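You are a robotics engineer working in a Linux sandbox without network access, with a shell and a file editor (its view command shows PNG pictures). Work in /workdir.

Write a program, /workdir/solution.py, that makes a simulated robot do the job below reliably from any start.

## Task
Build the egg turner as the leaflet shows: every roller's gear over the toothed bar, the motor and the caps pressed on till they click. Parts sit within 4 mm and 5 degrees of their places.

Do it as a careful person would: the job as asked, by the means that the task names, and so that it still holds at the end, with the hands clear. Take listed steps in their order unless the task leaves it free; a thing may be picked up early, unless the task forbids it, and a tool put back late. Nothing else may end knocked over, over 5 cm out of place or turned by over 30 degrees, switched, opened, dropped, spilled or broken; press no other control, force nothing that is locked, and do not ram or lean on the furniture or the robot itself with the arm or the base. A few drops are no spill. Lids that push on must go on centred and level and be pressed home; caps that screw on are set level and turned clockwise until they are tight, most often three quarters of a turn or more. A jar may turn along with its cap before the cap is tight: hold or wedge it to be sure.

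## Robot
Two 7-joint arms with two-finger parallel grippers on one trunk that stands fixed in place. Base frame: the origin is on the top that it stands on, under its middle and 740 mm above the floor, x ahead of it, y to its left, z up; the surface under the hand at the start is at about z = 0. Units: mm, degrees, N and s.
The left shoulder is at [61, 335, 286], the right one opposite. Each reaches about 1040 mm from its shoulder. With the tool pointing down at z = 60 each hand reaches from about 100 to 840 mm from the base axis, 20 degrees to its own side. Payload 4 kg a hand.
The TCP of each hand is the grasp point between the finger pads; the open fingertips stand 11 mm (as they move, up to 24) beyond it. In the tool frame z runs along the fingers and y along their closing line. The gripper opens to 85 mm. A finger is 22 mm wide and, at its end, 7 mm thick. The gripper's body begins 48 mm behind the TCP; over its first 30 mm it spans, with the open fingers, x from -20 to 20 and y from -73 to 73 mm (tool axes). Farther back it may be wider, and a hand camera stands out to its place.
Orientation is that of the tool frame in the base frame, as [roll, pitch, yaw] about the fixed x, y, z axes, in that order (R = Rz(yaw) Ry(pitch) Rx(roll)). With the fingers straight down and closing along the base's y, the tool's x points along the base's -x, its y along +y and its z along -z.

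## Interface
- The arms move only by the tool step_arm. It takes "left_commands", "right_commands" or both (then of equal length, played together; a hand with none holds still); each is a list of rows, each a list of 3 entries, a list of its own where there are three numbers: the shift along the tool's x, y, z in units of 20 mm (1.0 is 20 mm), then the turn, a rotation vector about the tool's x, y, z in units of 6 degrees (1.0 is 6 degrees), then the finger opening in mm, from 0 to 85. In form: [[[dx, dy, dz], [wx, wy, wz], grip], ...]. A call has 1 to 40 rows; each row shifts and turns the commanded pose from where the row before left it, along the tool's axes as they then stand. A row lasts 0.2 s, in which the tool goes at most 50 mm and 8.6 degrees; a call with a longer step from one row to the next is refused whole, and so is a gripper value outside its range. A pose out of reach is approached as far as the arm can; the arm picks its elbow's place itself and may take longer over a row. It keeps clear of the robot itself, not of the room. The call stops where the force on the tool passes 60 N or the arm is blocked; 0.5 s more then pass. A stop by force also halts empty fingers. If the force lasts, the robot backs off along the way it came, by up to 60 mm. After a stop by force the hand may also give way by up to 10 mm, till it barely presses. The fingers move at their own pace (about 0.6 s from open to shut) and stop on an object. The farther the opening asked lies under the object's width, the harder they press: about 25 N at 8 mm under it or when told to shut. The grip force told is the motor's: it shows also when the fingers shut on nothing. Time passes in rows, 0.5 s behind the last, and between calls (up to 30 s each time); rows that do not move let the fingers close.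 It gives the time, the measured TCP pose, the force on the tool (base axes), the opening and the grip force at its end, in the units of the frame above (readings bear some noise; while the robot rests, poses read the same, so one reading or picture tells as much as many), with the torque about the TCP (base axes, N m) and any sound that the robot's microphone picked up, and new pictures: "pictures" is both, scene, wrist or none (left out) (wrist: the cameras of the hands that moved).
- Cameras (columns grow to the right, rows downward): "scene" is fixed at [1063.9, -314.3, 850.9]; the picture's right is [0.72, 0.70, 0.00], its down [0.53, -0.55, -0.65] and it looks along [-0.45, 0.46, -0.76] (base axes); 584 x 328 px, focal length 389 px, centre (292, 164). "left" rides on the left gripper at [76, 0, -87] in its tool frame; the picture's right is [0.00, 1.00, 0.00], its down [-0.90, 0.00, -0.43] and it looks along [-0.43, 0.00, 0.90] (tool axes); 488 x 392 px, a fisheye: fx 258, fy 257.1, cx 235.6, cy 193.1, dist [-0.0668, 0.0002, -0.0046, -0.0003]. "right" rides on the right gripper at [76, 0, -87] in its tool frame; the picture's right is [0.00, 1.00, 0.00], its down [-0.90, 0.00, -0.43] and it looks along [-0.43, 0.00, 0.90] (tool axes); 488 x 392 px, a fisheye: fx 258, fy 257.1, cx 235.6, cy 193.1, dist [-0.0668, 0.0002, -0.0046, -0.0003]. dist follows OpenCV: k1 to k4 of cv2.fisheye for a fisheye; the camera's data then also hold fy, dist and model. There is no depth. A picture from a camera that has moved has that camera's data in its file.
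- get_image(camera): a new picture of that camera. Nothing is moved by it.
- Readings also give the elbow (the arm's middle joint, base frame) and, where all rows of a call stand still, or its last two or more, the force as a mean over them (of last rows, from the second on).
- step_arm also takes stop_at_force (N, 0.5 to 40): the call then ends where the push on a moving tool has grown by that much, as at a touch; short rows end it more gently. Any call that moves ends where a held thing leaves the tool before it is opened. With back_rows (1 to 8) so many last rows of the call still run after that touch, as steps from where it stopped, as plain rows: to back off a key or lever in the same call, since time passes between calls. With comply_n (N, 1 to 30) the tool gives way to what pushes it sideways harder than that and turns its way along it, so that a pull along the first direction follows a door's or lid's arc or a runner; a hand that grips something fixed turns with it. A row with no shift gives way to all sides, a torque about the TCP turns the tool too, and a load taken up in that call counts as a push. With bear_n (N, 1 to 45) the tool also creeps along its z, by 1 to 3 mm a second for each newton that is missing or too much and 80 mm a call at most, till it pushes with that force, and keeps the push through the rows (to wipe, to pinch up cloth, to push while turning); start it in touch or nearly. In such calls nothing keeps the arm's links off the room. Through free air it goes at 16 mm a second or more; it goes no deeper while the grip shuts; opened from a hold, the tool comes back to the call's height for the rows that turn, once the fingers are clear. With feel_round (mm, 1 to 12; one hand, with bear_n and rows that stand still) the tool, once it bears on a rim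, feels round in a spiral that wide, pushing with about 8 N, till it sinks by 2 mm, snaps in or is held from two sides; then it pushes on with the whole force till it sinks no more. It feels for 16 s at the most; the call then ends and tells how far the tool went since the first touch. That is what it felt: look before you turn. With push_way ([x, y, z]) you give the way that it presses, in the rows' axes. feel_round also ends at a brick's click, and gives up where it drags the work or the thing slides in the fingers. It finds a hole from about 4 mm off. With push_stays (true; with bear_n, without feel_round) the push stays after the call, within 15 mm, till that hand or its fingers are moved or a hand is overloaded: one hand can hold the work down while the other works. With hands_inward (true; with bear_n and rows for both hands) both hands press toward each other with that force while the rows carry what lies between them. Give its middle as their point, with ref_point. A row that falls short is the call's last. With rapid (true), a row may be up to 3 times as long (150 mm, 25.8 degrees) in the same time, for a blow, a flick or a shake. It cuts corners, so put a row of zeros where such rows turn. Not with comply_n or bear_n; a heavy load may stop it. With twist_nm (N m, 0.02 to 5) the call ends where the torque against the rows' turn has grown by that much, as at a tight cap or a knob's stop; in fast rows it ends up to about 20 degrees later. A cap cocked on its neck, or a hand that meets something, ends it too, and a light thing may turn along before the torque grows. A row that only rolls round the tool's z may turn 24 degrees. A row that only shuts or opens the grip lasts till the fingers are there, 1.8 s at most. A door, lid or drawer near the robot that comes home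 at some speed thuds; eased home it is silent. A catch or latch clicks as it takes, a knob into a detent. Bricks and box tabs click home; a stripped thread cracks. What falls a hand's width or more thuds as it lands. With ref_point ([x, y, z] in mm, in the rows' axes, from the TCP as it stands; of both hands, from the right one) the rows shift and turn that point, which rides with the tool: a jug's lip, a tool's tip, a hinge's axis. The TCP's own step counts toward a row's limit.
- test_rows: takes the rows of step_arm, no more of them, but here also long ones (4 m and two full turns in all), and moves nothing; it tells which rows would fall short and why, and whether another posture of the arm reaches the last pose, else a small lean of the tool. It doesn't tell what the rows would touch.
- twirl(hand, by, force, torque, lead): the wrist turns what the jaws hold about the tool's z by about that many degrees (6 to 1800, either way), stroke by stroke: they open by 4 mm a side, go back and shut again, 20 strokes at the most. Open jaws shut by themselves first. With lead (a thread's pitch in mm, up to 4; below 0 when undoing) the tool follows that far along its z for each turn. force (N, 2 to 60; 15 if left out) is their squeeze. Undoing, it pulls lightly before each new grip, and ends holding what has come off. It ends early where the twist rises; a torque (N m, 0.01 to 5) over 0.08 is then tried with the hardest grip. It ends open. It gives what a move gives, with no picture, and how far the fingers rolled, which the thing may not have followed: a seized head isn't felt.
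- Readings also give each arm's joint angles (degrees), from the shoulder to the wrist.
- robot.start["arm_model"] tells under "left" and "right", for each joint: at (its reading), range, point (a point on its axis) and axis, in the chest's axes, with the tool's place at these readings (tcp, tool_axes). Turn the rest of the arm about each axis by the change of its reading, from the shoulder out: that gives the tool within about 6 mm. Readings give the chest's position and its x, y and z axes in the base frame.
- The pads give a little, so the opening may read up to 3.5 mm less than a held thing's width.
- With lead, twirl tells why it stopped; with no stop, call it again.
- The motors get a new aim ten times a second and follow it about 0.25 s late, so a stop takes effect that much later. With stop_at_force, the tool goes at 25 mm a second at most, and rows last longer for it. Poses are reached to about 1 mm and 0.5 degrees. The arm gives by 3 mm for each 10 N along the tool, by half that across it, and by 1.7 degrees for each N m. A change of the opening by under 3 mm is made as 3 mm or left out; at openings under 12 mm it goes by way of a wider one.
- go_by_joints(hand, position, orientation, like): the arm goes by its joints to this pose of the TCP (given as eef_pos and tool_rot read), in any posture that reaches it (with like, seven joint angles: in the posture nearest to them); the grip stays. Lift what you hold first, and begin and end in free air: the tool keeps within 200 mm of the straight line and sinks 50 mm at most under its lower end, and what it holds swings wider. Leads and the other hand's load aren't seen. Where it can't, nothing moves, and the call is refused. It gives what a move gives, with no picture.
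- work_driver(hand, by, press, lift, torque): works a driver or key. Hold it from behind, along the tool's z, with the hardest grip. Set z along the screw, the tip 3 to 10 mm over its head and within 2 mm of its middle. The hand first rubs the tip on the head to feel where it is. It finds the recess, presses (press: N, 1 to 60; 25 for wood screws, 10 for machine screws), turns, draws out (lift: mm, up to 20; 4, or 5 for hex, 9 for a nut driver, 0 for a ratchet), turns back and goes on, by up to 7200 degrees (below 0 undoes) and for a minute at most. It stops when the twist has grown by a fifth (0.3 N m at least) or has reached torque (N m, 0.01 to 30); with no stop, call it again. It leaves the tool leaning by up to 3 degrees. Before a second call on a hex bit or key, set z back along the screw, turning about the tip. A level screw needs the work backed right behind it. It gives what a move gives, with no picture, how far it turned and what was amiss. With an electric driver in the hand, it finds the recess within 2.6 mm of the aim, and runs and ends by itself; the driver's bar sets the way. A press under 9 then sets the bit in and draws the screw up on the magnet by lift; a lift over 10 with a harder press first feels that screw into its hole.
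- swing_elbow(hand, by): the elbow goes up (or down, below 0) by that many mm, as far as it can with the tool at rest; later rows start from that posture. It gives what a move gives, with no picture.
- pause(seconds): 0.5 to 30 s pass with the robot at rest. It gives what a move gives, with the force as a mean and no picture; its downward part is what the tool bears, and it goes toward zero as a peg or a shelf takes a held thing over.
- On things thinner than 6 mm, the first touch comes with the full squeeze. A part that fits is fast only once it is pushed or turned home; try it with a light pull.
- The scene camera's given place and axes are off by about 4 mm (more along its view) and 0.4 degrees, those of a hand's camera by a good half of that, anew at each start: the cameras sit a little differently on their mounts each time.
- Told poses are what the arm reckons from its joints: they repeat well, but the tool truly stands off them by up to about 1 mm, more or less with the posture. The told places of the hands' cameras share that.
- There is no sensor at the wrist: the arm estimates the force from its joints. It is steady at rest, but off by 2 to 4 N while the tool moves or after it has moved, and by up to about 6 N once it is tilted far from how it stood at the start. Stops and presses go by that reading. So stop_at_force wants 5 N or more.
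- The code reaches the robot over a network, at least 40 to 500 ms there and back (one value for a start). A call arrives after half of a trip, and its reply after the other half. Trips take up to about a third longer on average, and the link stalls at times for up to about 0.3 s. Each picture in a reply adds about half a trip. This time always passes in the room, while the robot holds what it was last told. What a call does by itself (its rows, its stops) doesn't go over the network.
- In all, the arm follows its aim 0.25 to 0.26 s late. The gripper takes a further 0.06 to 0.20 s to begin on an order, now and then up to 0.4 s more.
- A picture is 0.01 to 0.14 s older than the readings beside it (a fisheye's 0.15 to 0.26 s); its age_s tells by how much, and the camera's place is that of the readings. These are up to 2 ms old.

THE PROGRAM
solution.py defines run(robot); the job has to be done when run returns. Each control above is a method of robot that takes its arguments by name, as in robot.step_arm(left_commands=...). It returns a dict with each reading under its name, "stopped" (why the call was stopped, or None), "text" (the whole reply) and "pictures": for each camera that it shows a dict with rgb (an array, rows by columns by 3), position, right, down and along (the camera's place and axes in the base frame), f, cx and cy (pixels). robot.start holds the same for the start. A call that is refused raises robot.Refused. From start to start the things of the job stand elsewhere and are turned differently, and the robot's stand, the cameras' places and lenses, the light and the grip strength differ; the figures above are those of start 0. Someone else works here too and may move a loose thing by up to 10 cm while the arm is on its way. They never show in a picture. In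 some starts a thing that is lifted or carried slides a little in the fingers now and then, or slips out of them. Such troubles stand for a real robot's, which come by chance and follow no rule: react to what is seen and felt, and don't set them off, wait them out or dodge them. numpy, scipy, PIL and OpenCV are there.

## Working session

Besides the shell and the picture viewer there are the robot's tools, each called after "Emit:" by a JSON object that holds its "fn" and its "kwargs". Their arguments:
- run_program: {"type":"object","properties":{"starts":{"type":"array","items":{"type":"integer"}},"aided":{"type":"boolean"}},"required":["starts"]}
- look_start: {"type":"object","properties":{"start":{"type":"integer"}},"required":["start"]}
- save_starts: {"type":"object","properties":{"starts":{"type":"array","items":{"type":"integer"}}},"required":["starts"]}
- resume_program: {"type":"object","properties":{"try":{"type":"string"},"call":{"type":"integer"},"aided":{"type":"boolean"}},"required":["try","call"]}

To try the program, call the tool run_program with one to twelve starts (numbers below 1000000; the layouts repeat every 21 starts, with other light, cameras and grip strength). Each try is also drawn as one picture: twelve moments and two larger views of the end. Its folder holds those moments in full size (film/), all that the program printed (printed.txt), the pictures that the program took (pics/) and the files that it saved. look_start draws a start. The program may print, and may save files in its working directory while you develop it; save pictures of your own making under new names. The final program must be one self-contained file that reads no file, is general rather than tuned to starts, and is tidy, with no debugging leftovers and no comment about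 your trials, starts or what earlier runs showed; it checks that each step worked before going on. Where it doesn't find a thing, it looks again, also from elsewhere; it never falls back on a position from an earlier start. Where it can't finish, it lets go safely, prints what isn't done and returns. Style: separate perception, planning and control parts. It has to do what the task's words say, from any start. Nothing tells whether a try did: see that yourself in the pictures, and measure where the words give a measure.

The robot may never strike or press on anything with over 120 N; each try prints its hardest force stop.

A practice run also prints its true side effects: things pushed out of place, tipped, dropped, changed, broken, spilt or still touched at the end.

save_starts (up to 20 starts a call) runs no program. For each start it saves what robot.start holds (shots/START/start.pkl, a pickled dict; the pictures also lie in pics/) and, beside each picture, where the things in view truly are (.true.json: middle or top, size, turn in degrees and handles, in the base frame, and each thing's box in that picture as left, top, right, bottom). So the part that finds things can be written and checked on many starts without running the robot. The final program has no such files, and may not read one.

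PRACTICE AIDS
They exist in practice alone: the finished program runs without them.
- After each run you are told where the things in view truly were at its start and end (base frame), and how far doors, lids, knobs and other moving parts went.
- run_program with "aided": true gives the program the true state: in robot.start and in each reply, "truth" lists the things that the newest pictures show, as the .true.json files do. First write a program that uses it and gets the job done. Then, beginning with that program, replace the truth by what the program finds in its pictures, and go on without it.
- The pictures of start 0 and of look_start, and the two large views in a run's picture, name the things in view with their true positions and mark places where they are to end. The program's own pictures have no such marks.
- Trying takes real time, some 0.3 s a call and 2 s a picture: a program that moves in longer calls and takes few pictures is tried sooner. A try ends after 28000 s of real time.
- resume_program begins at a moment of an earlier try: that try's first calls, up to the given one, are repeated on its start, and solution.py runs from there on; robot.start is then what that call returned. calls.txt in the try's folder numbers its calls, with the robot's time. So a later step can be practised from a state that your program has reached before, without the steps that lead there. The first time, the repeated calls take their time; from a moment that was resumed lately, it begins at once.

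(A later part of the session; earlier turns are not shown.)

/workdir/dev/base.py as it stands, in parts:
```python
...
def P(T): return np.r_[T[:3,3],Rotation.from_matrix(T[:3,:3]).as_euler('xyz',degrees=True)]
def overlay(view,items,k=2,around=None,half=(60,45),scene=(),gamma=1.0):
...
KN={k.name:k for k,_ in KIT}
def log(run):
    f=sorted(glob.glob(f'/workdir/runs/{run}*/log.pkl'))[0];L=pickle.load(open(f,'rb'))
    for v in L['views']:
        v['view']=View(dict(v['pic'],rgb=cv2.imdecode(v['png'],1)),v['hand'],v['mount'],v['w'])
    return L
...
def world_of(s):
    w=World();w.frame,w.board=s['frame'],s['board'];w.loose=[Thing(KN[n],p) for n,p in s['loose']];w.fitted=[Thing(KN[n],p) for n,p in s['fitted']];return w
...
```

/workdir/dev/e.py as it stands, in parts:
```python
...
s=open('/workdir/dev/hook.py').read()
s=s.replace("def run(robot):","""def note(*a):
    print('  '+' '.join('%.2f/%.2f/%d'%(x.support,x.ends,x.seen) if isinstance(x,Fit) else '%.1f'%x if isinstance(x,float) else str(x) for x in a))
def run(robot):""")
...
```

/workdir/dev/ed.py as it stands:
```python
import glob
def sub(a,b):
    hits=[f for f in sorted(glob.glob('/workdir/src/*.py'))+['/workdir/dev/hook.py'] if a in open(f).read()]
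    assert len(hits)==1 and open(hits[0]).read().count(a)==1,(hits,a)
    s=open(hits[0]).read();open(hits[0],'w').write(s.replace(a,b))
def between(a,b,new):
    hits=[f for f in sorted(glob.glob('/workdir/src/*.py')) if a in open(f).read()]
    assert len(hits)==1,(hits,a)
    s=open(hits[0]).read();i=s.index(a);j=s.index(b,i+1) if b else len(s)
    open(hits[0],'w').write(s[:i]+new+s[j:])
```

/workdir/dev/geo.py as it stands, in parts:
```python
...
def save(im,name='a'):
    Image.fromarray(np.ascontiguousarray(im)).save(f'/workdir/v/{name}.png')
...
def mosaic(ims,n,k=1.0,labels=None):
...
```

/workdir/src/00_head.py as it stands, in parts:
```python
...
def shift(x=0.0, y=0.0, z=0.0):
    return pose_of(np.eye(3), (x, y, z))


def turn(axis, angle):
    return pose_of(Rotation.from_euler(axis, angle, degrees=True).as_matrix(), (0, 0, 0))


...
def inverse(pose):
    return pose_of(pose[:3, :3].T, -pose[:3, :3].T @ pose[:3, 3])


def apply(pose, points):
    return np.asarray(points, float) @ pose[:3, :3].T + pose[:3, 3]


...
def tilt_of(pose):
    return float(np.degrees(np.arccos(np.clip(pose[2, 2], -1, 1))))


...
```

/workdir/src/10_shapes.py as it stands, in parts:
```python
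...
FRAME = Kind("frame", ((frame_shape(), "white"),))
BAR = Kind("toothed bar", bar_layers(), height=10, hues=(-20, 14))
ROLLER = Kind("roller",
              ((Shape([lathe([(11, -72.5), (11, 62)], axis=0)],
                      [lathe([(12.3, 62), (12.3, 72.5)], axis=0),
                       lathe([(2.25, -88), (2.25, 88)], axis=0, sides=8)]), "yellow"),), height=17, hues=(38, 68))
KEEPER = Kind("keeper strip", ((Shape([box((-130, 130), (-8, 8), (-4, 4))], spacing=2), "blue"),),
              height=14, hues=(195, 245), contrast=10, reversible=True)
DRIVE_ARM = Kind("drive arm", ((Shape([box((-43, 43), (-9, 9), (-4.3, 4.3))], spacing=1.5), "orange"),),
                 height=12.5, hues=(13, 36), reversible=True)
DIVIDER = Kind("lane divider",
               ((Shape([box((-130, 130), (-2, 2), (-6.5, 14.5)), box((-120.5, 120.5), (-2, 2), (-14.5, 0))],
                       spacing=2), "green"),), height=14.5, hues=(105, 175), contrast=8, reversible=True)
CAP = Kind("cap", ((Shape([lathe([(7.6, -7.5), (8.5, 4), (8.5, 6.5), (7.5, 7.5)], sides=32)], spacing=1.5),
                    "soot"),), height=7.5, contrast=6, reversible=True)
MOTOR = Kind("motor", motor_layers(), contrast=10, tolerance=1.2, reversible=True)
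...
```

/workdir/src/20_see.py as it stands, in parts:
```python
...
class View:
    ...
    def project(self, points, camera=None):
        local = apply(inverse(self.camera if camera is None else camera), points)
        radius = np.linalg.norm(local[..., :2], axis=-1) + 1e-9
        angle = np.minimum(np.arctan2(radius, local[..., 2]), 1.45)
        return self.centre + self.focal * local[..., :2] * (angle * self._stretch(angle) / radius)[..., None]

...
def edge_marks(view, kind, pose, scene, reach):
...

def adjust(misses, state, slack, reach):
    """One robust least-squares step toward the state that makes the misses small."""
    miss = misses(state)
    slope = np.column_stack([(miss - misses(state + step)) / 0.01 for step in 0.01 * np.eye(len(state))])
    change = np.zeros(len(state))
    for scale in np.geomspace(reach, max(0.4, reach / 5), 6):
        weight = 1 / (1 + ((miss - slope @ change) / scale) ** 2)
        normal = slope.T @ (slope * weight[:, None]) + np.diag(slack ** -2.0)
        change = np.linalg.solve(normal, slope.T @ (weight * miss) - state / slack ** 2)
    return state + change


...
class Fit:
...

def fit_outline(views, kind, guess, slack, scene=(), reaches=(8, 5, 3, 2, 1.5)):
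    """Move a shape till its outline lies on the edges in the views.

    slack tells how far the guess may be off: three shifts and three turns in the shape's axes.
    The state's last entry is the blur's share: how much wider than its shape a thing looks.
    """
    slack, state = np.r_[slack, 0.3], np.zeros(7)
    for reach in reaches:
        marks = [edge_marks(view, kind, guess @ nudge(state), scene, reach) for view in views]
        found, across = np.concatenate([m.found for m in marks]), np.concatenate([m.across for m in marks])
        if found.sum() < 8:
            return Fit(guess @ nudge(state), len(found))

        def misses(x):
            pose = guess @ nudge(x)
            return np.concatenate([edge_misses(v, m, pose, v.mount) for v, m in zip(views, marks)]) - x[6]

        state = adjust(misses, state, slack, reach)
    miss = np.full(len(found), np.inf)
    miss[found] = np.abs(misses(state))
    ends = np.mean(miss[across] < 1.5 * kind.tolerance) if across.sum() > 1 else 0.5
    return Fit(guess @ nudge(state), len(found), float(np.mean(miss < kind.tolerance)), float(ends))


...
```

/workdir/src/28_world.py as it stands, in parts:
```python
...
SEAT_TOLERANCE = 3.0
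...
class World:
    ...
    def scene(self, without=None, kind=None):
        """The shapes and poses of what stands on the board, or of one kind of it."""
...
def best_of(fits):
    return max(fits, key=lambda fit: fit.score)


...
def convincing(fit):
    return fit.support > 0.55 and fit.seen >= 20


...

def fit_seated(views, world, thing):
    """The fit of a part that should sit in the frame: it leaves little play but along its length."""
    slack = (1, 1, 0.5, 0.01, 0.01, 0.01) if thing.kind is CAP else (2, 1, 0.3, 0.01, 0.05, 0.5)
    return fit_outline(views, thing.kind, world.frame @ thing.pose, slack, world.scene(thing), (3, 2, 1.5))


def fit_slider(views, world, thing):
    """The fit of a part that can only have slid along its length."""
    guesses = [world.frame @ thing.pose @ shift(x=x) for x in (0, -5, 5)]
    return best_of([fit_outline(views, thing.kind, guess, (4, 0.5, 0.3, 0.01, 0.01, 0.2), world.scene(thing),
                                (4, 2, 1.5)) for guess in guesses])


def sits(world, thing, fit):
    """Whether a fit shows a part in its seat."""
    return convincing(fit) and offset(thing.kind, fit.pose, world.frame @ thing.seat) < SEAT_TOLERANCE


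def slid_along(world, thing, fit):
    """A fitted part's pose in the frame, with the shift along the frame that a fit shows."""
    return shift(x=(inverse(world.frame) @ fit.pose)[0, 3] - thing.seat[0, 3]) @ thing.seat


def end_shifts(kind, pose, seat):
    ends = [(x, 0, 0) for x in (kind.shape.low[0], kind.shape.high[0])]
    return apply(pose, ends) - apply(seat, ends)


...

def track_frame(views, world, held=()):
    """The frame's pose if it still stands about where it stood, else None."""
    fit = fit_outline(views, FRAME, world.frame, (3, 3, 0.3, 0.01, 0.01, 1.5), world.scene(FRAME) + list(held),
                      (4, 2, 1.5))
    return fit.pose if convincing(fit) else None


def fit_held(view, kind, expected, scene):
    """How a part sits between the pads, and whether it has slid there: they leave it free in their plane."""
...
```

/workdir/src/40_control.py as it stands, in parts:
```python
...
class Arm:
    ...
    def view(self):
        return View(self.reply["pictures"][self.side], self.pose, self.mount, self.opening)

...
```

```bash
cd /workdir; cat > dev/t.py <<'E'
from base import *
ims=[]
for st,i in ((12,108),(17,60)):
    L=log(f'013_start{st}')
    v=L['views'][i];s=v['state'];K=KN[s['held']]
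    w=world_of(s)
    fit,slid=fit_held(v['view'],K,s['hold'],w.scene())
    sideways, upright = 1,2
    t=fit_outline([v['view']],K,v['hand']@s['hold'],np.array([.8,.3,.4,.2,.3,.2]),w.scene(),(4.5,3,2,1.5))
    print(P(s['hold']),P(fit.pose),fit.support,fit.ends,slid,'tight',t.support,t.ends,t.seen)
    ims.append(overlay(v['view'],[(K.shape,v['hand']@s['hold'])],k=2)[:,290:690])
    ims.append(overlay(v['view'],[(K.shape,v['hand']@fit.pose)],k=2)[:,290:690])
save(mosaic(ims,4))
E
cd dev; time python t.py | cut -c1-250; grep -n "SLID" ../runs/01[23]_start*/printed.txt | cut -c9-130
```

```text
[ -29.45   -0.     25.09 -180.      0.      0.  ] [-29.22  -0.    31.08 180.    -0.91   0.22] 0.9719626168224299 1.0 True tight 0.9313725490196079 0.0 102
[-36.49  -0.08  21.79 180.    -0.05  -0.08] [-37.2   -0.09  21.91 180.    -0.44  -0.04] 0.89375 1.0 False tight 0.89375 1.0 160
012_start0/printed.txt:52:  held 1.0 1.0 26 SLID [ 0.1 -0.   4.5 -1.7 -0.  -0. ]
012_start4/printed.txt:7:  held 0.8 0.64 112 SLID [-5.8 -0.7 -1.7  0.   2.7 -0.2]
012_start5/printed.txt:12:  held 0.96 0.8 90 SLID [ 5.1 -0.1 -4.7  0.  -0.2  0. ]
013_start11/printed.txt:27:  held 0.88/1.00/100 SLID [ 1.1 -0.3 -2.2  0.  -0.2  0. ]
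013_start12/printed.txt:84:  held 0.97/1.00/107 SLID [ 0.2  0.  -6.  -0.   0.9 -0.2]
013_start17/printed.txt:79:  held 1.00/1.00/27 SLID [-0.2  0.   2.3 -0.  -0.8 -0. ]
013_start37/printed.txt:7:  held 0.88/0.58/94 SLID [ 0.7 -0.1 -3.5 -0.  -2.1  0. ]
013_start37/printed.txt:13:  held 0.80/0.63/99 SLID [ 1.7 -0.1 -4.   0.  -1.4 -0. ]
013_start37/printed.txt:28:  held 0.80/0.94/98 SLID [ 0.2 -0.1 -3.   0.  -2.6 -0. ]
013_start6/printed.txt:17:  held 0.85/0.95/99 SLID [ 1.4 -0.1 -7.1 -0.   7.1 -0.2]
013_start9/printed.txt:32:  held 0.87/1.00/99 SLID [ 0.2 -0.3 -0.2  0.  -1.4  0. ]
real	0m2.994s
user	0m2.969s
sys	0m0.328s
```

View /workdir/v/a.png

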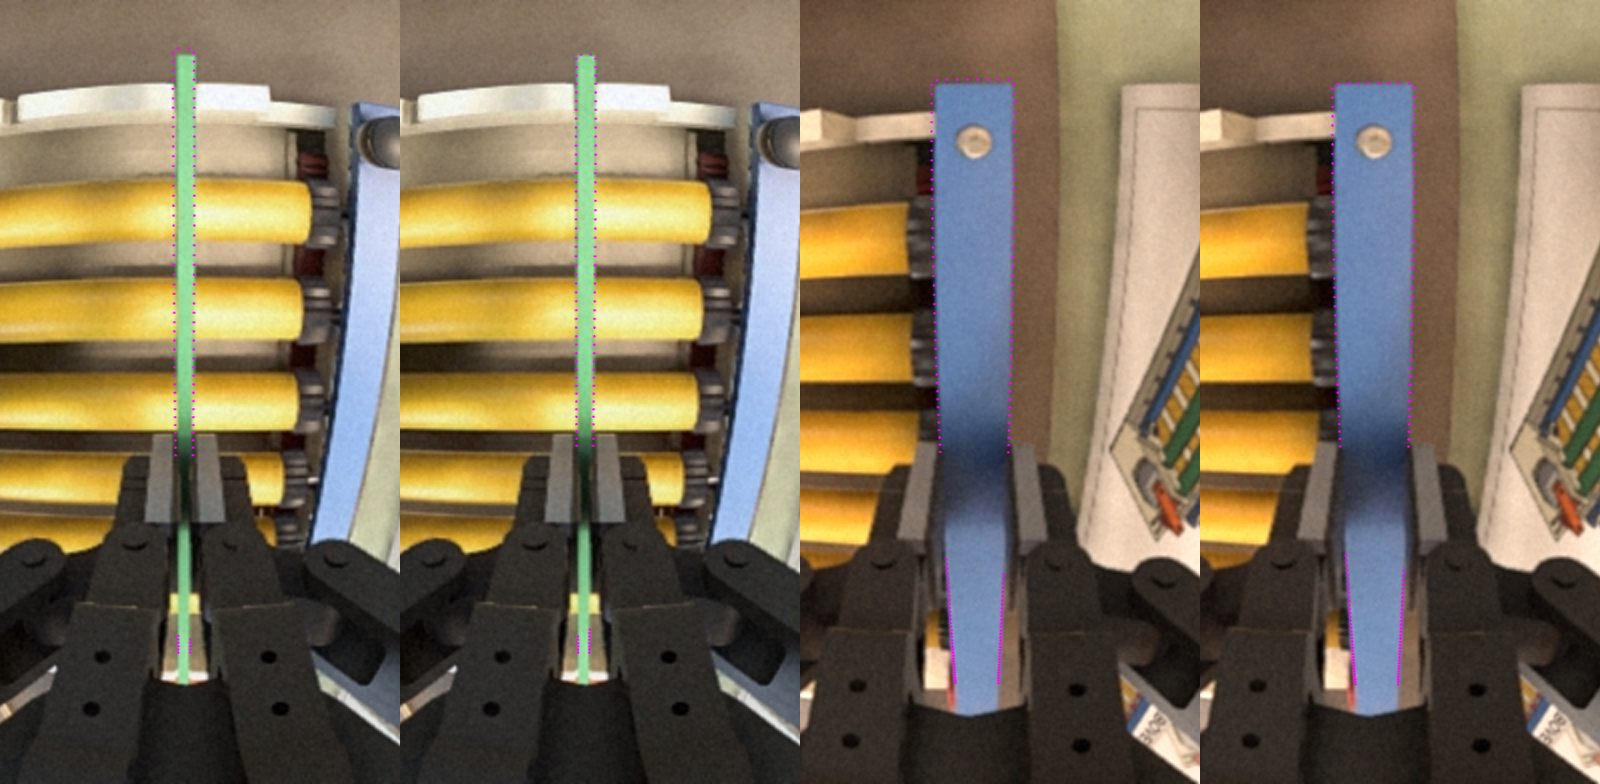

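```bash
cd /workdir; cat > dev/held_t.py <<'E'
from base import *
W={'roller':'roller','keeper strip':'keeper','cap':'cap','toothed bar':'bar','drive arm':'drive','lane divider':'divider','motor':'motor'}
OFF={'toothed bar':(0,0,21.5),'lane divider':(0,0,0),'motor':(0,0,0)}
def cases(runs):
    out=[]
    for r in runs:
        L=log(r)
        for k,v in enumerate(L['views'][:-1]):
            s=v['state']
            if v['who'][0]!='line_up' or L['views'][k-1]['who'][0]!='pick' or not v['truth']: continue
            T=v['hand']@s['hold']
            c=[t for t in v['truth'] if W[s['held']] in t['name']]
            if not c: continue
            t=min(c,key=lambda t:np.linalg.norm(np.array(t['centre'])-T[:3,3]))
            out.append(dict(run=r,k=k,view=v['view'],kind=KN[s['held']],taken=s['hold'],scene=world_of(s).scene(),truth=np.array(t['centre'],float),tilt=t['tilt'],side=v['side']))
    return out
def err(c,hold):
    T=c['view'].hand@hold
    return (c['truth']-apply(T,OFF.get(c['kind'].name,(0,0,0))))@c['view'].hand[:3,:3]
RUNS=[f'013_start{s}/'[:-1] for s in (6,7,9,11,12,15,17,20,29,35,37,39)]+[f'012_start{s}' for s in (0,10,13,2,3,4,5)]
E
cat > dev/t.py <<'E'
from held_t import *
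C=cases(RUNS)
print(len(C))
for c in C:
    e=err(c,c['taken'])
    fit,slid=fit_held(c['view'],c['kind'],c['taken'],c['scene'])
    e2=err(c,fit.pose)
    if abs(e-(0.4,0,-.2)).max()>1.7 or slid or (c['kind'] is not ROLLER and c['tilt']>1): print(c['run'],c['k'],c['side'],c['kind'].name,'planned',e,'fit',e2,'tilt',c['tilt'],'%.1f'%tilt_of(c['view'].hand@fit.pose),slid,'%.2f %.2f'%(fit.support,fit.ends))
E
cd dev; time python t.py | cut -c1-250
```

```text
300
013_start6 33 left roller planned [ 0.49 -0.38  4.79] fit [ 1.89 -0.28 -2.29] tilt 16 7.0 True 0.85 0.95
013_start6 74 left keeper strip planned [0.66 0.32 2.2 ] fit [0.91 0.4  2.14] tilt 0 0.2 False 0.97 1.00
013_start7 45 right roller planned [-0.7  -0.25  1.52] fit [-0.36 -0.18  1.25] tilt 13 0.2 False 0.83 0.94
013_start9 51 right roller planned [ 0.92  0.2  -1.98] fit [ 1.13  0.5  -2.19] tilt 11 1.5 True 0.87 1.00
013_start9 77 left cap planned [-1.35  0.01  0.56] fit [-1.01 -0.06  0.74] tilt 0 0.1 False 0.96 1.00
013_start9 108 left lane divider planned [0.03 0.47 1.9 ] fit [-0.19  0.47  1.87] tilt 3 0.2 False 0.94 1.00
013_start11 15 left toothed bar planned [-1.88  0.16  1.22] fit [-1.41 -0.29  1.24] tilt 0 0.2 False 0.89 0.70
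013_start11 45 right roller planned [0.39 0.47 1.9 ] fit [ 1.47  0.77 -0.26] tilt 10 0.2 True 0.88 1.00
013_start12 108 left lane divider planned [-1.99 -0.01  1.04] fit [-2.22 -0.01 -4.95] tilt 0 0.6 True 0.97 1.00
013_start15 15 left toothed bar planned [-1.43  0.01  1.63] fit [-1.6  -0.49  1.57] tilt 1 0.2 False 0.89 0.77
013_start17 89 left cap planned [ 0.26  0.41 -2.34] fit [ 0.08  0.36 -0.  ] tilt 1 0.8 True 1.00 1.00
013_start17 109 left lane divider planned [0.58 0.7  1.77] fit [0.8  0.73 1.71] tilt 0 0.2 False 0.93 1.00
013_start29 65 left keeper strip planned [0.25 0.48 1.55] fit [0.23 0.56 1.53] tilt 0 0.1 False 0.99 1.00
013_start29 107 left lane divider planned [ 0.25 -0.35  1.52] fit [ 0.37 -0.36  1.46] tilt 0 0.3 False 0.94 1.00
013_start35 15 left toothed bar planned [-1.82 -0.59  0.68] fit [-1.2  -0.85  0.77] tilt 0 0.2 False 0.94 0.87
013_start35 39 right roller planned [-0.56  0.8   1.59] fit [0.25 0.95 1.11] tilt 10 0.0 False 0.94 0.83
013_start35 51 right roller planned [-0.14  0.58  1.82] fit [-0.09  0.73  1.4 ] tilt 11 0.1 False 0.94 0.83
013_start37 21 left roller planned [ 0.98  0.47 -0.26] fit [ 1.73  0.55 -3.72] tilt 13 2.1 True 0.88 0.58
013_start37 28 left roller planned [1.91 0.43 0.39] fit [ 2.92  0.5  -3.81] tilt 13 1.4 True 0.80 0.63
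013_start37 35 left roller planned [1.04 0.67 1.23] fit [ 1.21  0.81 -1.76] tilt 11 2.7 True 0.80 0.94
013_start37 68 left keeper strip planned [ 0.46 -0.07  2.29] fit [0.47 0.13 2.29] tilt 1 0.4 False 0.98 1.00
013_start37 90 left cap planned [ 1.21  0.44 -3.18] fit [ 1.49  0.33 -3.02] tilt 1 0.3 False 0.88 0.93
013_start37 94 left cap planned [ 0.42  0.56 -1.94] fit [ 0.89  0.54 -1.76] tilt 0 0.2 False 1.00 1.00
013_start37 104 left drive arm planned [0.2  0.92 2.53] fit [0.11 0.9  2.48] tilt 3 0.1 False 0.74 1.00
012_start0 74 left cap planned [-0.48 -0.17 -3.2 ] fit [-1.32 -0.15  1.25] tilt 10 1.9 True 1.00 1.00
012_start10 15 left toothed bar planned [-0.26 -0.52  5.47] fit [-2.05 -0.63  5.1 ] tilt 2 0.3 False 0.90 0.85
012_start10 63 left keeper strip planned [ 0.17 -0.    2.22] fit [0.2  0.04 2.14] tilt 0 0.1 False 0.99 1.00
012_start13 15 left toothed bar planned [-1.58 -0.32  0.73] fit [-1.59 -0.4   0.67] tilt 1 0.4 False 0.95 0.90
012_start13 63 left keeper strip planned [-0.6   0.07  2.74] fit [-0.89  0.09  2.86] tilt 3 0.5 False 0.99 1.00
012_start3 15 left toothed bar planned [-1.46  0.22 -0.09] fit [-2.19 -0.12 -0.27] tilt 1 0.2 False 0.94 0.87
012_start4 15 left toothed bar planned [-1.62 -0.74 15.17] fit [-1.96 -0.91  6.63] tilt 3 0.2 True 0.94 0.85
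012_start4 25 left toothed bar planned [ 1.99 -0.07  1.62] fit [ 2.31 -0.3  -2.95] tilt 0 0.3 True 0.94 0.85
012_start4 32 left roller planned [-0.18  0.22  1.85] fit [0.08 0.33 1.52] tilt 10 0.3 False 0.92 0.72
012_start5 23 left roller planned [-3.29  0.78  4.  ] fit [ 1.82  0.9  -0.71] tilt 11 0.2 True 0.96 0.80
012_start5 48 right roller planned [-1.35  0.33  0.18] fit [-0.55  0.36 -0.02] tilt 13 0.1 False 0.95 1.00
012_start5 54 right roller planned [-0.55 -0.07  1.52] fit [-0.2   0.1   1.21] tilt 12 0.2 False 0.94 1.00
012_start5 71 left keeper strip planned [ 0.94 -0.21  2.15] fit [ 1.02 -0.13  2.06] tilt 0 0.2 False 0.99 1.00
012_start5 103 left drive arm planned [0.01 1.49 4.12] fit [-0.14  1.62  4.05] tilt 4 0.2 False 0.98 1.00
012_start5 116 left lane divider planned [0.72 0.25 2.03] fit [0.96 0.26 1.96] tilt 0 0.2 False 0.98 1.00
real	0m28.453s
user	0m27.653s
sys	0m1.044s
```

```bash
cd /workdir; cp -r src src_bak1; cat > dev/e.py <<'E'
from ed import *
sub('''def adjust(misses, state, slack, reach):''','''def adjust(misses, state, slack, reach, trust=1.0):''')
sub('''        weight = 1 / (1 + ((miss - slope @ change) / scale) ** 2)''','''        weight = trust / (1 + ((miss - slope @ change) / scale) ** 2)''')
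sub('''def fit_outline(views, kind, guess, slack, scene=(), reaches=(8, 5, 3, 2, 1.5)):''','''def fit_outline(views, kind, guess, slack, scene=(), reaches=(8, 5, 3, 2, 1.5), flanks=1.0):''')
sub('''    slack tells how far the guess may be off: three shifts and three turns in the shape's axes.
''','''    slack tells how far the guess may be off: three shifts and three turns in the shape's axes.
    flanks is the weight of a point on the shape's long sides against one on its ends.
''')
sub('''        state = adjust(misses, state, slack, reach)
    miss = np.full''','''        state = adjust(misses, state, slack, reach, np.where(across, 1.0, flanks)[found])
    miss = np.full''')
E
cd dev; python e.py; cat > t.py <<'E'
from held_t import *
C=[c for c in cases(RUNS) if c['kind'] not in (CAP,MOTOR)]
def fh(view,kind,expected,scene,flanks,sx,sz,sp):
    slack=np.array([sx,0.3,sz,0.2,sp,0.2])
    fit=fit_outline([view],kind,view.hand@expected,slack,scene,(6,4,3,2,1.5),flanks)
    return dataclasses.replace(fit,pose=inverse(view.hand)@fit.pose)
def report(name,F):
    print(name)
    for K in (BAR,ROLLER,KEEPER,DRIVE_ARM,DIVIDER):
        r=np.array([np.r_[err(c,f.pose),f.support,f.ends] for c,f in zip(C,F) if c['kind'] is K])
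        m=np.median(r[:,:3],0);d=abs(r[:,:3]-m)
        print('  %-13s'%K.name,'med',m,'rms',np.sqrt((d**2).mean(0)),'x top',np.sort(d[:,0])[-3:],'z top',np.sort(d[:,2])[-3:],'low',np.sort(r[:,3])[:3],np.sort(r[:,4])[:3])
report('planned',[Fit(c['taken']) for c in C])
report('old',[fit_held(c['view'],c['kind'],c['taken'],c['scene'])[0] for c in C])
for a in ((0.03,1.5,1.0,1.0),(0.1,1.5,1.0,1.0),(0.03,1.0,0.6,0.6)):
    report(a,[fh(c['view'],c['kind'],c['taken'],c['scene'],*a) for c in C])
E
time python t.py | cut -c1-250
```

```text
planned
  toothed bar   med [-1.02  0.18  0.69] rms [0.96 0.4  3.47] x top [1.12 1.9  3.01] z top [ 1.2   4.78 14.48] low [0. 0. 0.] [0. 0. 0.]
  roller        med [-0.    0.02  0.18] rms [0.7  0.45 0.93] x top [1.91 2.04 3.29] z top [2.17 3.81 4.61] low [0. 0. 0.] [0. 0. 0.]
  keeper strip  med [ 0.14 -0.    0.87] rms [0.6  0.41 0.93] x top [1.26 1.26 1.32] z top [1.87 2.2  2.28] low [0. 0. 0.] [0. 0. 0.]
  drive arm     med [ 0.1  -0.03  0.1 ] rms [0.53 0.61 1.29] x top [0.77 0.87 1.2 ] z top [1.19 2.43 4.02] low [0. 0. 0.] [0. 0. 0.]
  lane divider  med [0.12 0.1  0.39] rms [0.71 0.36 0.74] x top [1.13 1.42 2.11] z top [1.43 1.52 1.65] low [0. 0. 0.] [0. 0. 0.]
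old
  toothed bar   med [-0.85 -0.13  0.42] rms [0.99 0.47 1.97] x top [1.19 1.33 3.16] z top [3.37 4.68 6.21] low [0.87 0.89 0.89] [0.7  0.77 0.79]
  roller        med [ 0.5   0.1  -0.09] rms [0.59 0.46 0.85] x top [1.32 1.39 2.42] z top [2.2  3.63 3.72] low [0.62 0.63 0.65] [0.42 0.5  0.5 ]
  keeper strip  med [0.36 0.09 0.85] rms [0.56 0.41 0.9 ] x top [1.05 1.06 1.25] z top [2.01 2.11 2.15] low [0.97 0.97 0.98] [1. 1. 1.]
  drive arm     med [ 0.06 -0.1  -0.08] rms [0.35 0.65 1.32] x top [0.49 0.61 0.75] z top [1.31 2.56 4.13] low [0.74 0.86 0.88] [0.62 0.88 0.91]
  lane divider  med [0.22 0.06 0.28] rms [0.68 0.36 1.18] x top [0.8  1.07 2.43] z top [1.59 1.68 5.23] low [0.9  0.91 0.92] [0.75 1.   1.  ]
(0.03, 1.5, 1.0, 1.0)
  toothed bar   med [-0.82  0.11  0.62] rms [0.77 0.4  3.44] x top [1.23 1.48 1.53] z top [ 1.09  4.33 14.52] low [0.24 0.58 0.66] [0.36 0.79 0.79]
  roller        med [ 0.63  0.08 -0.19] rms [0.63 0.44 0.82] x top [1.16 1.25 3.91] z top [1.49 4.14 5.02] low [0.26 0.35 0.42] [0.   0.4  0.42]
  keeper strip  med [0.31 0.02 0.83] rms [0.58 0.41 0.9 ] x top [1.02 1.17 1.29] z top [1.96 2.09 2.18] low [0.8  0.88 0.93] [1. 1. 1.]
  drive arm     med [ 0.18 -0.1  -0.09] rms [0.33 0.6  1.5 ] x top [0.42 0.63 0.66] z top [2.54 2.63 3.81] low [0.5  0.51 0.52] [0.65 0.82 0.88]
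  lane divider  med [0.35 0.09 0.33] rms [0.54 0.36 0.73] x top [0.9  0.98 1.14] z top [1.44 1.57 1.63] low [0.56 0.57 0.57] [1. 1. 1.]
(0.1, 1.5, 1.0, 1.0)
  toothed bar   med [-0.82  0.05  0.62] rms [0.77 0.4  3.42] x top [1.24 1.46 1.52] z top [ 1.12  4.31 14.44] low [0.36 0.68 0.77] [0.36 0.79 0.8 ]
  roller        med [ 0.62  0.09 -0.28] rms [0.63 0.45 0.82] x top [1.19 1.25 3.9 ] z top [1.51 4.11 5.09] low [0.34 0.36 0.45] [0.   0.42 0.42]
  keeper strip  med [0.35 0.05 0.79] rms [0.56 0.4  0.86] x top [1.03 1.08 1.24] z top [1.98 1.98 2.02] low [0.96 0.97 0.97] [1. 1. 1.]
  drive arm     med [ 0.2  -0.11 -0.11] rms [0.32 0.61 1.49] x top [0.44 0.62 0.63] z top [2.51 2.59 3.77] low [0.55 0.58 0.66] [0.65 0.79 0.88]
  lane divider  med [0.28 0.07 0.28] rms [0.54 0.35 0.73] x top [0.84 0.94 1.11] z top [1.43 1.57 1.62] low [0.73 0.75 0.81] [1. 1. 1.]
(0.03, 1.0, 0.6, 0.6)
  toothed bar   med [-0.88  0.11  0.66] rms [0.69 0.4  3.44] x top [1.1  1.29 1.36] z top [ 1.11  4.38 14.5 ] low [0.2  0.58 0.66] [0.36 0.79 0.79]
  roller        med [ 0.57  0.08 -0.09] rms [0.63 0.44 0.84] x top [1.16 1.26 3.86] z top [1.54 4.07 4.93] low [0.26 0.36 0.42] [0.   0.4  0.42]
  keeper strip  med [0.3  0.02 0.86] rms [0.59 0.41 0.91] x top [1.03 1.19 1.32] z top [1.92 2.15 2.25] low [0.79 0.86 0.93] [1. 1. 1.]
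  drive arm     med [ 0.11 -0.1  -0.12] rms [0.34 0.61 1.27] x top [0.45 0.64 0.73] z top [1.27 2.45 3.96] low [0.51 0.63 0.81] [0.56 0.65 0.85]
  lane divider  med [0.35 0.09 0.35] rms [0.56 0.36 0.73] x top [0.89 1.14 1.14] z top [1.43 1.55 1.63] low [0.56 0.57 0.58] [1. 1. 1.]
real	1m2.449s
user	1m1.405s
sys	0m0.962s
```

```bash
cd /workdir/dev; cat > t.py <<'E'
from held_t import *
C=cases(RUNS)
def fh(view,kind,expected,scene,fl=0.1,wf=0.1,margin=0.15):
    sideways, upright = (int(np.argmax(np.abs(expected[row, :3]))) for row in (1, 2))
    slack = np.array([1.2, 1.2, 1.2, 0.2, 0.2, 0.2])
    slack[upright], slack[sideways], slack[3 + sideways] = 0.8, 0.3, 0.8
    flanks=1.0 if kind in (CAP,MOTOR) else fl
    if kind is CAP:
        kind = dataclasses.replace(kind, layers=((kind.shape, "any"),), contrast=15)
    kind=dataclasses.replace(kind,tolerance=1.2)
    fit = fit_outline([view], kind, view.hand @ expected, slack, scene, (6, 4, 3, 2, 1.5),flanks)
    slid=False
    if fit.support < 0.8 or fit.ends < 0.6:
        slack[:3], slack[sideways], slack[3 + sideways] = 3.0, 0.3, 1.0 if kind is CAP else 3.0
        pitches = (0,) if fit.support > 0.5 else (0, -8, 8, -20, 20)
        slides = [shift(z=20) @ turn("y", pitch) @ shift(x, 0, z - 20) @ expected
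                  for pitch in pitches for x, z in ((0, 0), (0, 5), (-7, 0), (7, 0))]
        wide = best_of([fit_outline([view], kind, view.hand @ pose, slack, scene,flanks=max(wf,flanks)) for pose in slides])
        if wide.score > fit.score + margin:
            fit, slid = wide, True
    return dataclasses.replace(fit, pose=inverse(view.hand) @ fit.pose), slid
def report(name,F):
    print(name)
    for K in (BAR,ROLLER,KEEPER,DRIVE_ARM,DIVIDER,CAP):
        r=np.array([np.r_[err(c,f.pose),f.support,f.ends] for c,(f,_) in zip(C,F) if c['kind'] is K])
        m=np.median(r[:,:3],0);d=abs(r[:,:3]-m)
        print('  %-13s'%K.name,'med',m,'rms',np.sqrt((d**2).mean(0)),'x top',np.sort(d[:,0])[-3:],'z top',np.sort(d[:,2])[-3:],'low',np.sort(r[:,3])[:3],np.sort(r[:,4])[:3])
    for c,(f,s) in zip(C,F):
        if s: print('    slid',c['run'],c['k'],c['kind'].name,err(c,c['taken']),err(c,f.pose),'%.2f %.2f'%(f.support,f.ends))
for a in ((0.1,0.1),(0.1,0.4)):
    report(a,[fh(c['view'],c['kind'],c['taken'],c['scene'],*a) for c in C])
E
time python t.py | cut -c1-250
```

```text
(0.1, 0.1)
  toothed bar   med [-0.88  0.05  0.65] rms [0.77 0.41 1.96] x top [1.19 1.46 1.49] z top [1.11 4.31 7.16] low [0.91 0.91 0.91] [0.79 0.82 0.85]
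  roller        med [ 0.6   0.09 -0.22] rms [0.57 0.45 0.77] x top [1.24 1.54 2.31] z top [3.04 3.08 3.5 ] low [0.68 0.69 0.7 ] [0.5  0.5  0.58]
  keeper strip  med [0.34 0.05 0.81] rms [0.57 0.4  0.88] x top [1.03 1.12 1.28] z top [1.99 2.05 2.08] low [0.99 0.99 0.99] [1. 1. 1.]
  drive arm     med [ 0.21 -0.11 -0.11] rms [0.3  0.62 1.47] x top [0.43 0.47 0.61] z top [2.37 2.39 3.86] low [0.76 0.88 0.88] [0.65 0.88 0.97]
  lane divider  med [0.29 0.07 0.31] rms [0.55 0.35 0.73] x top [0.85 1.01 1.11] z top [1.43 1.56 1.62] low [0.9  0.94 0.95] [1. 1. 1.]
  cap           med [-0.02 -0.02 -0.31] rms [0.51 0.49 0.65] x top [1.15 1.3  1.45] z top [1.33 1.57 2.62] low [0.81 0.87 0.92] [0.8  0.8  0.82]
    slid 013_start6 33 roller [ 0.49 -0.38  4.79] [ 2.14 -0.31 -3.25] 0.91 0.95
    slid 013_start12 102 drive arm [-0.78 -0.44 -0.  ] [-0.22 -0.71 -2.5 ] 0.88 1.00
    slid 013_start37 28 roller [1.91 0.43 0.39] [ 2.91  0.48 -3.72] 0.84 0.68
    slid 013_start37 60 roller [-0.33 -0.69  0.66] [ 0.4  -0.67 -3.3 ] 0.70 1.00
    slid 012_start0 74 cap [-0.48 -0.17 -3.2 ] [-1.32 -0.15  1.25] 1.00 1.00
    slid 012_start4 15 toothed bar [-1.62 -0.74 15.17] [-2.06 -0.77  7.81] 0.94 0.87
    slid 012_start5 23 roller [-3.29  0.78  4.  ] [1.61 0.86 0.74] 0.98 0.80
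(0.1, 0.4)
  toothed bar   med [-0.88  0.05  0.65] rms [0.78 0.42 1.8 ] x top [1.25 1.46 1.49] z top [1.11 4.31 6.32] low [0.91 0.91 0.91] [0.79 0.82 0.85]
  roller        med [ 0.6   0.09 -0.24] rms [0.57 0.45 0.8 ] x top [1.24 1.32 2.32] z top [2.16 3.55 4.27] low [0.68 0.69 0.71] [0.5  0.5  0.58]
  keeper strip  med [0.34 0.05 0.81] rms [0.57 0.4  0.88] x top [1.03 1.12 1.28] z top [1.99 2.05 2.08] low [0.99 0.99 0.99] [1. 1. 1.]
  drive arm     med [ 0.21 -0.11 -0.11] rms [0.3  0.62 1.43] x top [0.42 0.47 0.61] z top [2.3  2.37 3.86] low [0.76 0.88 0.89] [0.65 0.88 0.97]
  lane divider  med [0.29 0.07 0.31] rms [0.55 0.35 0.73] x top [0.85 1.01 1.11] z top [1.43 1.56 1.62] low [0.9  0.94 0.95] [1. 1. 1.]
  cap           med [-0.02 -0.02 -0.31] rms [0.51 0.49 0.65] x top [1.15 1.3  1.45] z top [1.33 1.57 2.62] low [0.81 0.87 0.92] [0.8  0.8  0.82]
    slid 013_start6 33 roller [ 0.49 -0.38  4.79] [ 1.92 -0.31 -2.4 ] 0.94 0.95
    slid 013_start12 102 drive arm [-0.78 -0.44 -0.  ] [-0.21 -0.79 -1.99] 0.97 1.00
    slid 013_start37 28 roller [1.91 0.43 0.39] [ 2.92  0.49 -3.8 ] 0.85 0.68
    slid 013_start37 35 roller [1.04 0.67 1.23] [ 1.23  0.79 -1.46] 0.87 0.94
    slid 013_start37 60 roller [-0.33 -0.69  0.66] [ 0.39 -0.58 -4.51] 0.71 1.00
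    slid 012_start0 74 cap [-0.48 -0.17 -3.2 ] [-1.32 -0.15  1.25] 1.00 1.00
    slid 012_start4 15 toothed bar [-1.62 -0.74 15.17] [-2.13 -0.85  6.97] 0.94 0.87
    slid 012_start5 23 roller [-3.29  0.78  4.  ] [ 1.61  0.86 -1.57] 0.98 0.90
real	0m52.113s
user	0m50.643s
sys	0m0.944s
```

```bash
cd /workdir/dev; cat > t.py <<'E'
from held_t import *
C=[c for c in cases(['013_start37','013_start6']) if (c['run'][-2:],c['k']) in (('37',28),('37',60),('t6',33))]
ims=[]
for c in C:
    v=c['view'];T=v.hand@c['taken']
    if c['k']==33: T=v.hand@fit_held(v,ROLLER,c['taken'],c['scene'])[0].pose
    m=edge_marks(v,ROLLER,T,c['scene'],6)
    px=v.project(apply(T,m.points))
    k=7
    im=cv2.resize(v.rgb.astype(np.uint8),None,fx=k,fy=k,interpolation=cv2.INTER_CUBIC)
    for p,e,f in zip(px,m.edges,m.found):
        cv2.circle(im,tuple(((p+.5)*k).astype(int).tolist()),2,(255,0,255),-1)
        if f: cv2.circle(im,tuple(((e+.5)*k).astype(int).tolist()),2,(0,0,255),-1)
    print(P(c['taken']))
    a,b=px[:,1].min(),px[:,1].max()
    ims.append(np.vstack([im[int(a-15)*k:int(a+25)*k,195*k:280*k],im[int(b-30)*k:int(b-30)*k+45*k,195*k:280*k]])[:580])
save(mosaic(ims,3))
E
time python t.py | cut -c1-250
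```

```text
[  6.52  -0.    18.03 180.   -10.   180.  ]
[  6.46  -0.    18.63 180.     0.   180.  ]
[-19.61   0.    18.37 180.     0.   180.  ]
real	0m3.298s
user	0m3.371s
sys	0m0.216s
```

View /workdir/v/a.png

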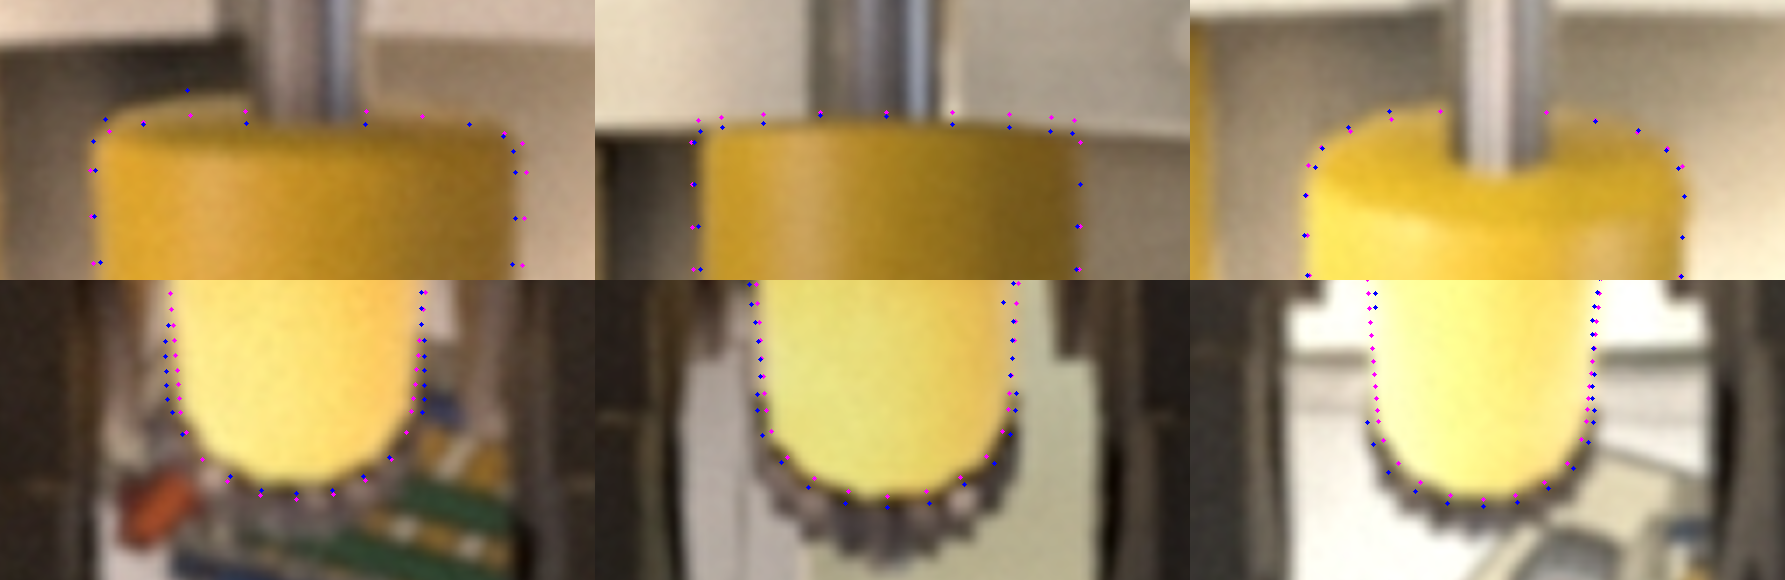

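```bash
cd /workdir; cat > dev/e.py <<'E'
from ed import *
between('def track_frame(',None,'''def track_frame(view, world, held=()):
    """The frame's fit near where it stood."""
    return fit_outline([view], FRAME, world.frame, (3, 3, 0.3, 0.01, 0.01, 1.5), world.scene(FRAME) + list(held),
                       (4, 2, 1.5))


def fit_held(view, kind, expected, scene):
    """How a part sits between the pads, and whether it has slid there: they leave it free in their plane.

    How wide a long part looks depends on what is behind it, so its ends have the say.
    """
    sideways, upright = (int(np.argmax(np.abs(expected[row, :3]))) for row in (1, 2))
    slack = np.array([1.2, 1.2, 1.2, 0.2, 0.2, 0.2])
    slack[upright], slack[sideways], slack[3 + sideways] = 0.8, 0.3, 0.8
    flanks, pitching = (1.0, 1.0) if kind in (CAP, MOTOR) else (0.1, 3.0)
    if kind is CAP:
        kind = dataclasses.replace(kind, layers=((kind.shape, "any"),), contrast=15)
    kind = dataclasses.replace(kind, tolerance=1.2)
    fit, slid = fit_outline([view], kind, view.hand @ expected, slack, scene, (6, 4, 3, 2, 1.5), flanks), False
    if fit.support < 0.8 or fit.ends < 0.6:
        slack[:3], slack[sideways], slack[3 + sideways] = 3.0, 0.3, pitching
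        pitches = (0,) if fit.support > 0.6 else (0, -8, 8, -20, 20)
        slides = [shift(z=20) @ turn("y", pitch) @ shift(x, 0, z - 20) @ expected
                  for pitch in pitches for x, z in ((0, 0), (0, 5), (-7, 0), (7, 0))]
        wide = best_of([fit_outline([view], kind, view.hand @ pose, slack, scene, flanks=flanks) for pose in slides])
        if wide.score > fit.score + 0.15:
            fit, slid = wide, True
    return dataclasses.replace(fit, pose=inverse(view.hand) @ fit.pose), slid

''')
between('def fit_seated(','def fit_slider(','''def fit_seated(views, world, thing):
    """The fit of a part that should sit in the frame, but may have stayed high at one end or at both."""
    slack = (1, 1, 1.5, 0.01, 0.01, 0.01) if thing.kind is CAP else (2, 1, 2, 0.01, 1, 0.5)
    return fit_outline(views, thing.kind, world.frame @ thing.pose, slack, world.scene(thing), (5, 3, 2, 1.5))


''')
between('def sits(','def slid_along(','''def sits(world, thing, fit):
    """Whether a fit shows a part in its seat."""
    shifts = end_shifts(thing.kind, fit.pose, world.frame @ thing.seat)
    return convincing(fit) and max(np.hypot(*shifts.T[:2]).max(), np.abs(shifts[:, 2]).max()) < SEAT_TOLERANCE


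''')
E
cd dev; python e.py; cat > t.py <<'E'
from base import *
for st in (6,7,9,11,12,15,17,20,29,37,39):
    L=log(f'013_start{st}');V=L['views']
    idx=[k for k,v in enumerate(V) if v['who'][:2]==['side_views','review']]
    out=[]
    for a,K in zip(idx[::2],((ROLLER,),(KEEPER,),(DRIVE_ARM,DIVIDER))):
        w=world_of(V[a+2]['state'] if a+2<len(V) else L['end'])
        w.frame=track_frame(V[a+1]['view'],world_of(V[a+1]['state'])).pose
        for t in w.fitted:
            if t.kind in K:
                t.seat=t.pose
                f=fit_seated([V[a]['view'],V[a+1]['view']],w,t)
                e=end_shifts(t.kind,f.pose,w.frame@t.seat)
                out.append('%s%.2f(%.1f %.1f)'%(t.kind.name[0],f.support,*e[:,2]))
    print(st,' '.join(out))
E
time python t.py | cut -c1-250
```

```text
6 r0.99(-0.3 -0.7) r0.99(-0.3 -0.4) r0.99(0.5 0.4) r0.98(1.0 0.4) r1.00(0.3 0.4) r0.99(0.1 0.5) k1.00(0.8 0.6) k0.90(0.5 1.0) d0.72(0.0 0.1) l0.98(-0.2 1.4) l0.98(-0.2 -0.1)
7 r0.99(1.1 -0.2) r1.00(0.7 -0.3) r0.96(1.5 0.3) r0.96(1.5 0.5) r0.99(1.2 0.0) r0.98(0.9 0.5) k1.00(-0.0 0.5) k0.91(-0.2 -0.2) d0.84(0.1 -0.4) l0.99(0.4 0.9) l0.99(0.8 0.5)
9 r0.98(-0.4 0.4) r0.99(-0.3 -0.0) r0.98(0.5 0.6) r0.96(1.0 0.7) r0.99(0.6 0.8) r0.99(-0.3 1.1) k0.99(-0.3 0.3) k0.79(0.7 -0.1) d0.68(0.8 0.1) l0.99(1.6 1.8) l0.99(1.9 1.2)
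11 r0.98(-0.4 -0.6) r0.99(-0.2 -1.2) r0.99(0.5 -0.6) r0.98(0.6 -0.6) r0.99(0.4 -0.5) r0.99(-0.4 -0.2) k1.00(-0.6 -0.0) k0.95(-1.2 -0.4) d0.73(0.0 -0.3) l0.97(0.3 1.3) l0.99(0.7 0.4)
12 r0.98(1.0 1.5) r0.97(1.2 1.6) r0.97(1.5 2.1) r0.95(2.1 2.1) r0.97(1.5 1.8) r0.98(0.6 1.5) k0.99(-0.9 -1.8) k0.84(-0.1 -1.0) d0.73(-0.7 -0.8) l0.97(1.9 7.5) l0.98(2.1 -0.1)
15 r0.95(2.2 1.2) r0.93(2.5 1.8) r0.94(3.2 2.0) r0.92(3.4 2.7) r0.92(2.5 2.5) r0.93(1.9 3.0) k1.00(0.8 0.3) k0.89(-0.5 -0.2) d0.77(-0.1 -0.1) l0.97(-0.0 0.9) l0.99(0.2 0.4)
17 r0.98(0.0 -0.0) r0.98(0.1 0.1) r0.98(1.2 0.5) r0.97(1.6 1.0) r0.98(1.3 1.0) r1.00(0.9 1.0) k0.99(-0.2 1.0) k0.87(-0.1 -0.3) d0.70(-0.1 0.2) l0.96(0.4 0.9) l0.96(0.8 0.1)
20 r0.99(-0.6 -0.8) r0.99(0.2 -0.7) r0.98(0.5 -0.2) r0.97(1.4 0.5) r0.98(0.8 0.2) r0.99(1.0 0.9) k0.99(0.2 0.4) k0.80(0.4 0.3) d0.72(-0.6 0.1) l0.97(1.0 1.1) l0.98(0.8 0.2)
29 r0.98(0.5 1.4) r0.96(1.1 1.3) r0.95(1.1 1.7) r0.95(1.9 2.0) r0.97(1.8 1.9) r0.97(0.8 2.1) k0.99(-2.0 -1.4) k0.92(-2.2 -2.2) d0.72(-0.2 -0.2) l0.99(-0.2 0.5) l0.99(0.4 0.2)
37 r0.95(1.6 1.7) r0.96(1.8 2.5) r0.95(2.2 3.0) r0.95(2.4 3.4) r0.95(2.3 3.0) r0.98(0.7 2.2) k0.95(1.7 1.5) k0.89(0.2 1.4) d0.76(0.6 1.2) l0.94(-1.5 0.2) l0.98(-2.2 -0.9)
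39 r0.99(0.8 1.0) r0.97(1.2 1.3) r0.96(1.6 2.0) r0.96(1.7 1.7) r0.98(1.9 1.5) r1.00(1.0 1.6) k0.94(-0.3 -0.5) k0.95(-1.3 -1.7) d0.77(-0.9 -1.5) l0.99(0.5 0.5) l0.82(-0.4 0.5)
real	0m23.020s
user	0m32.626s
sys	0m0.349s
```

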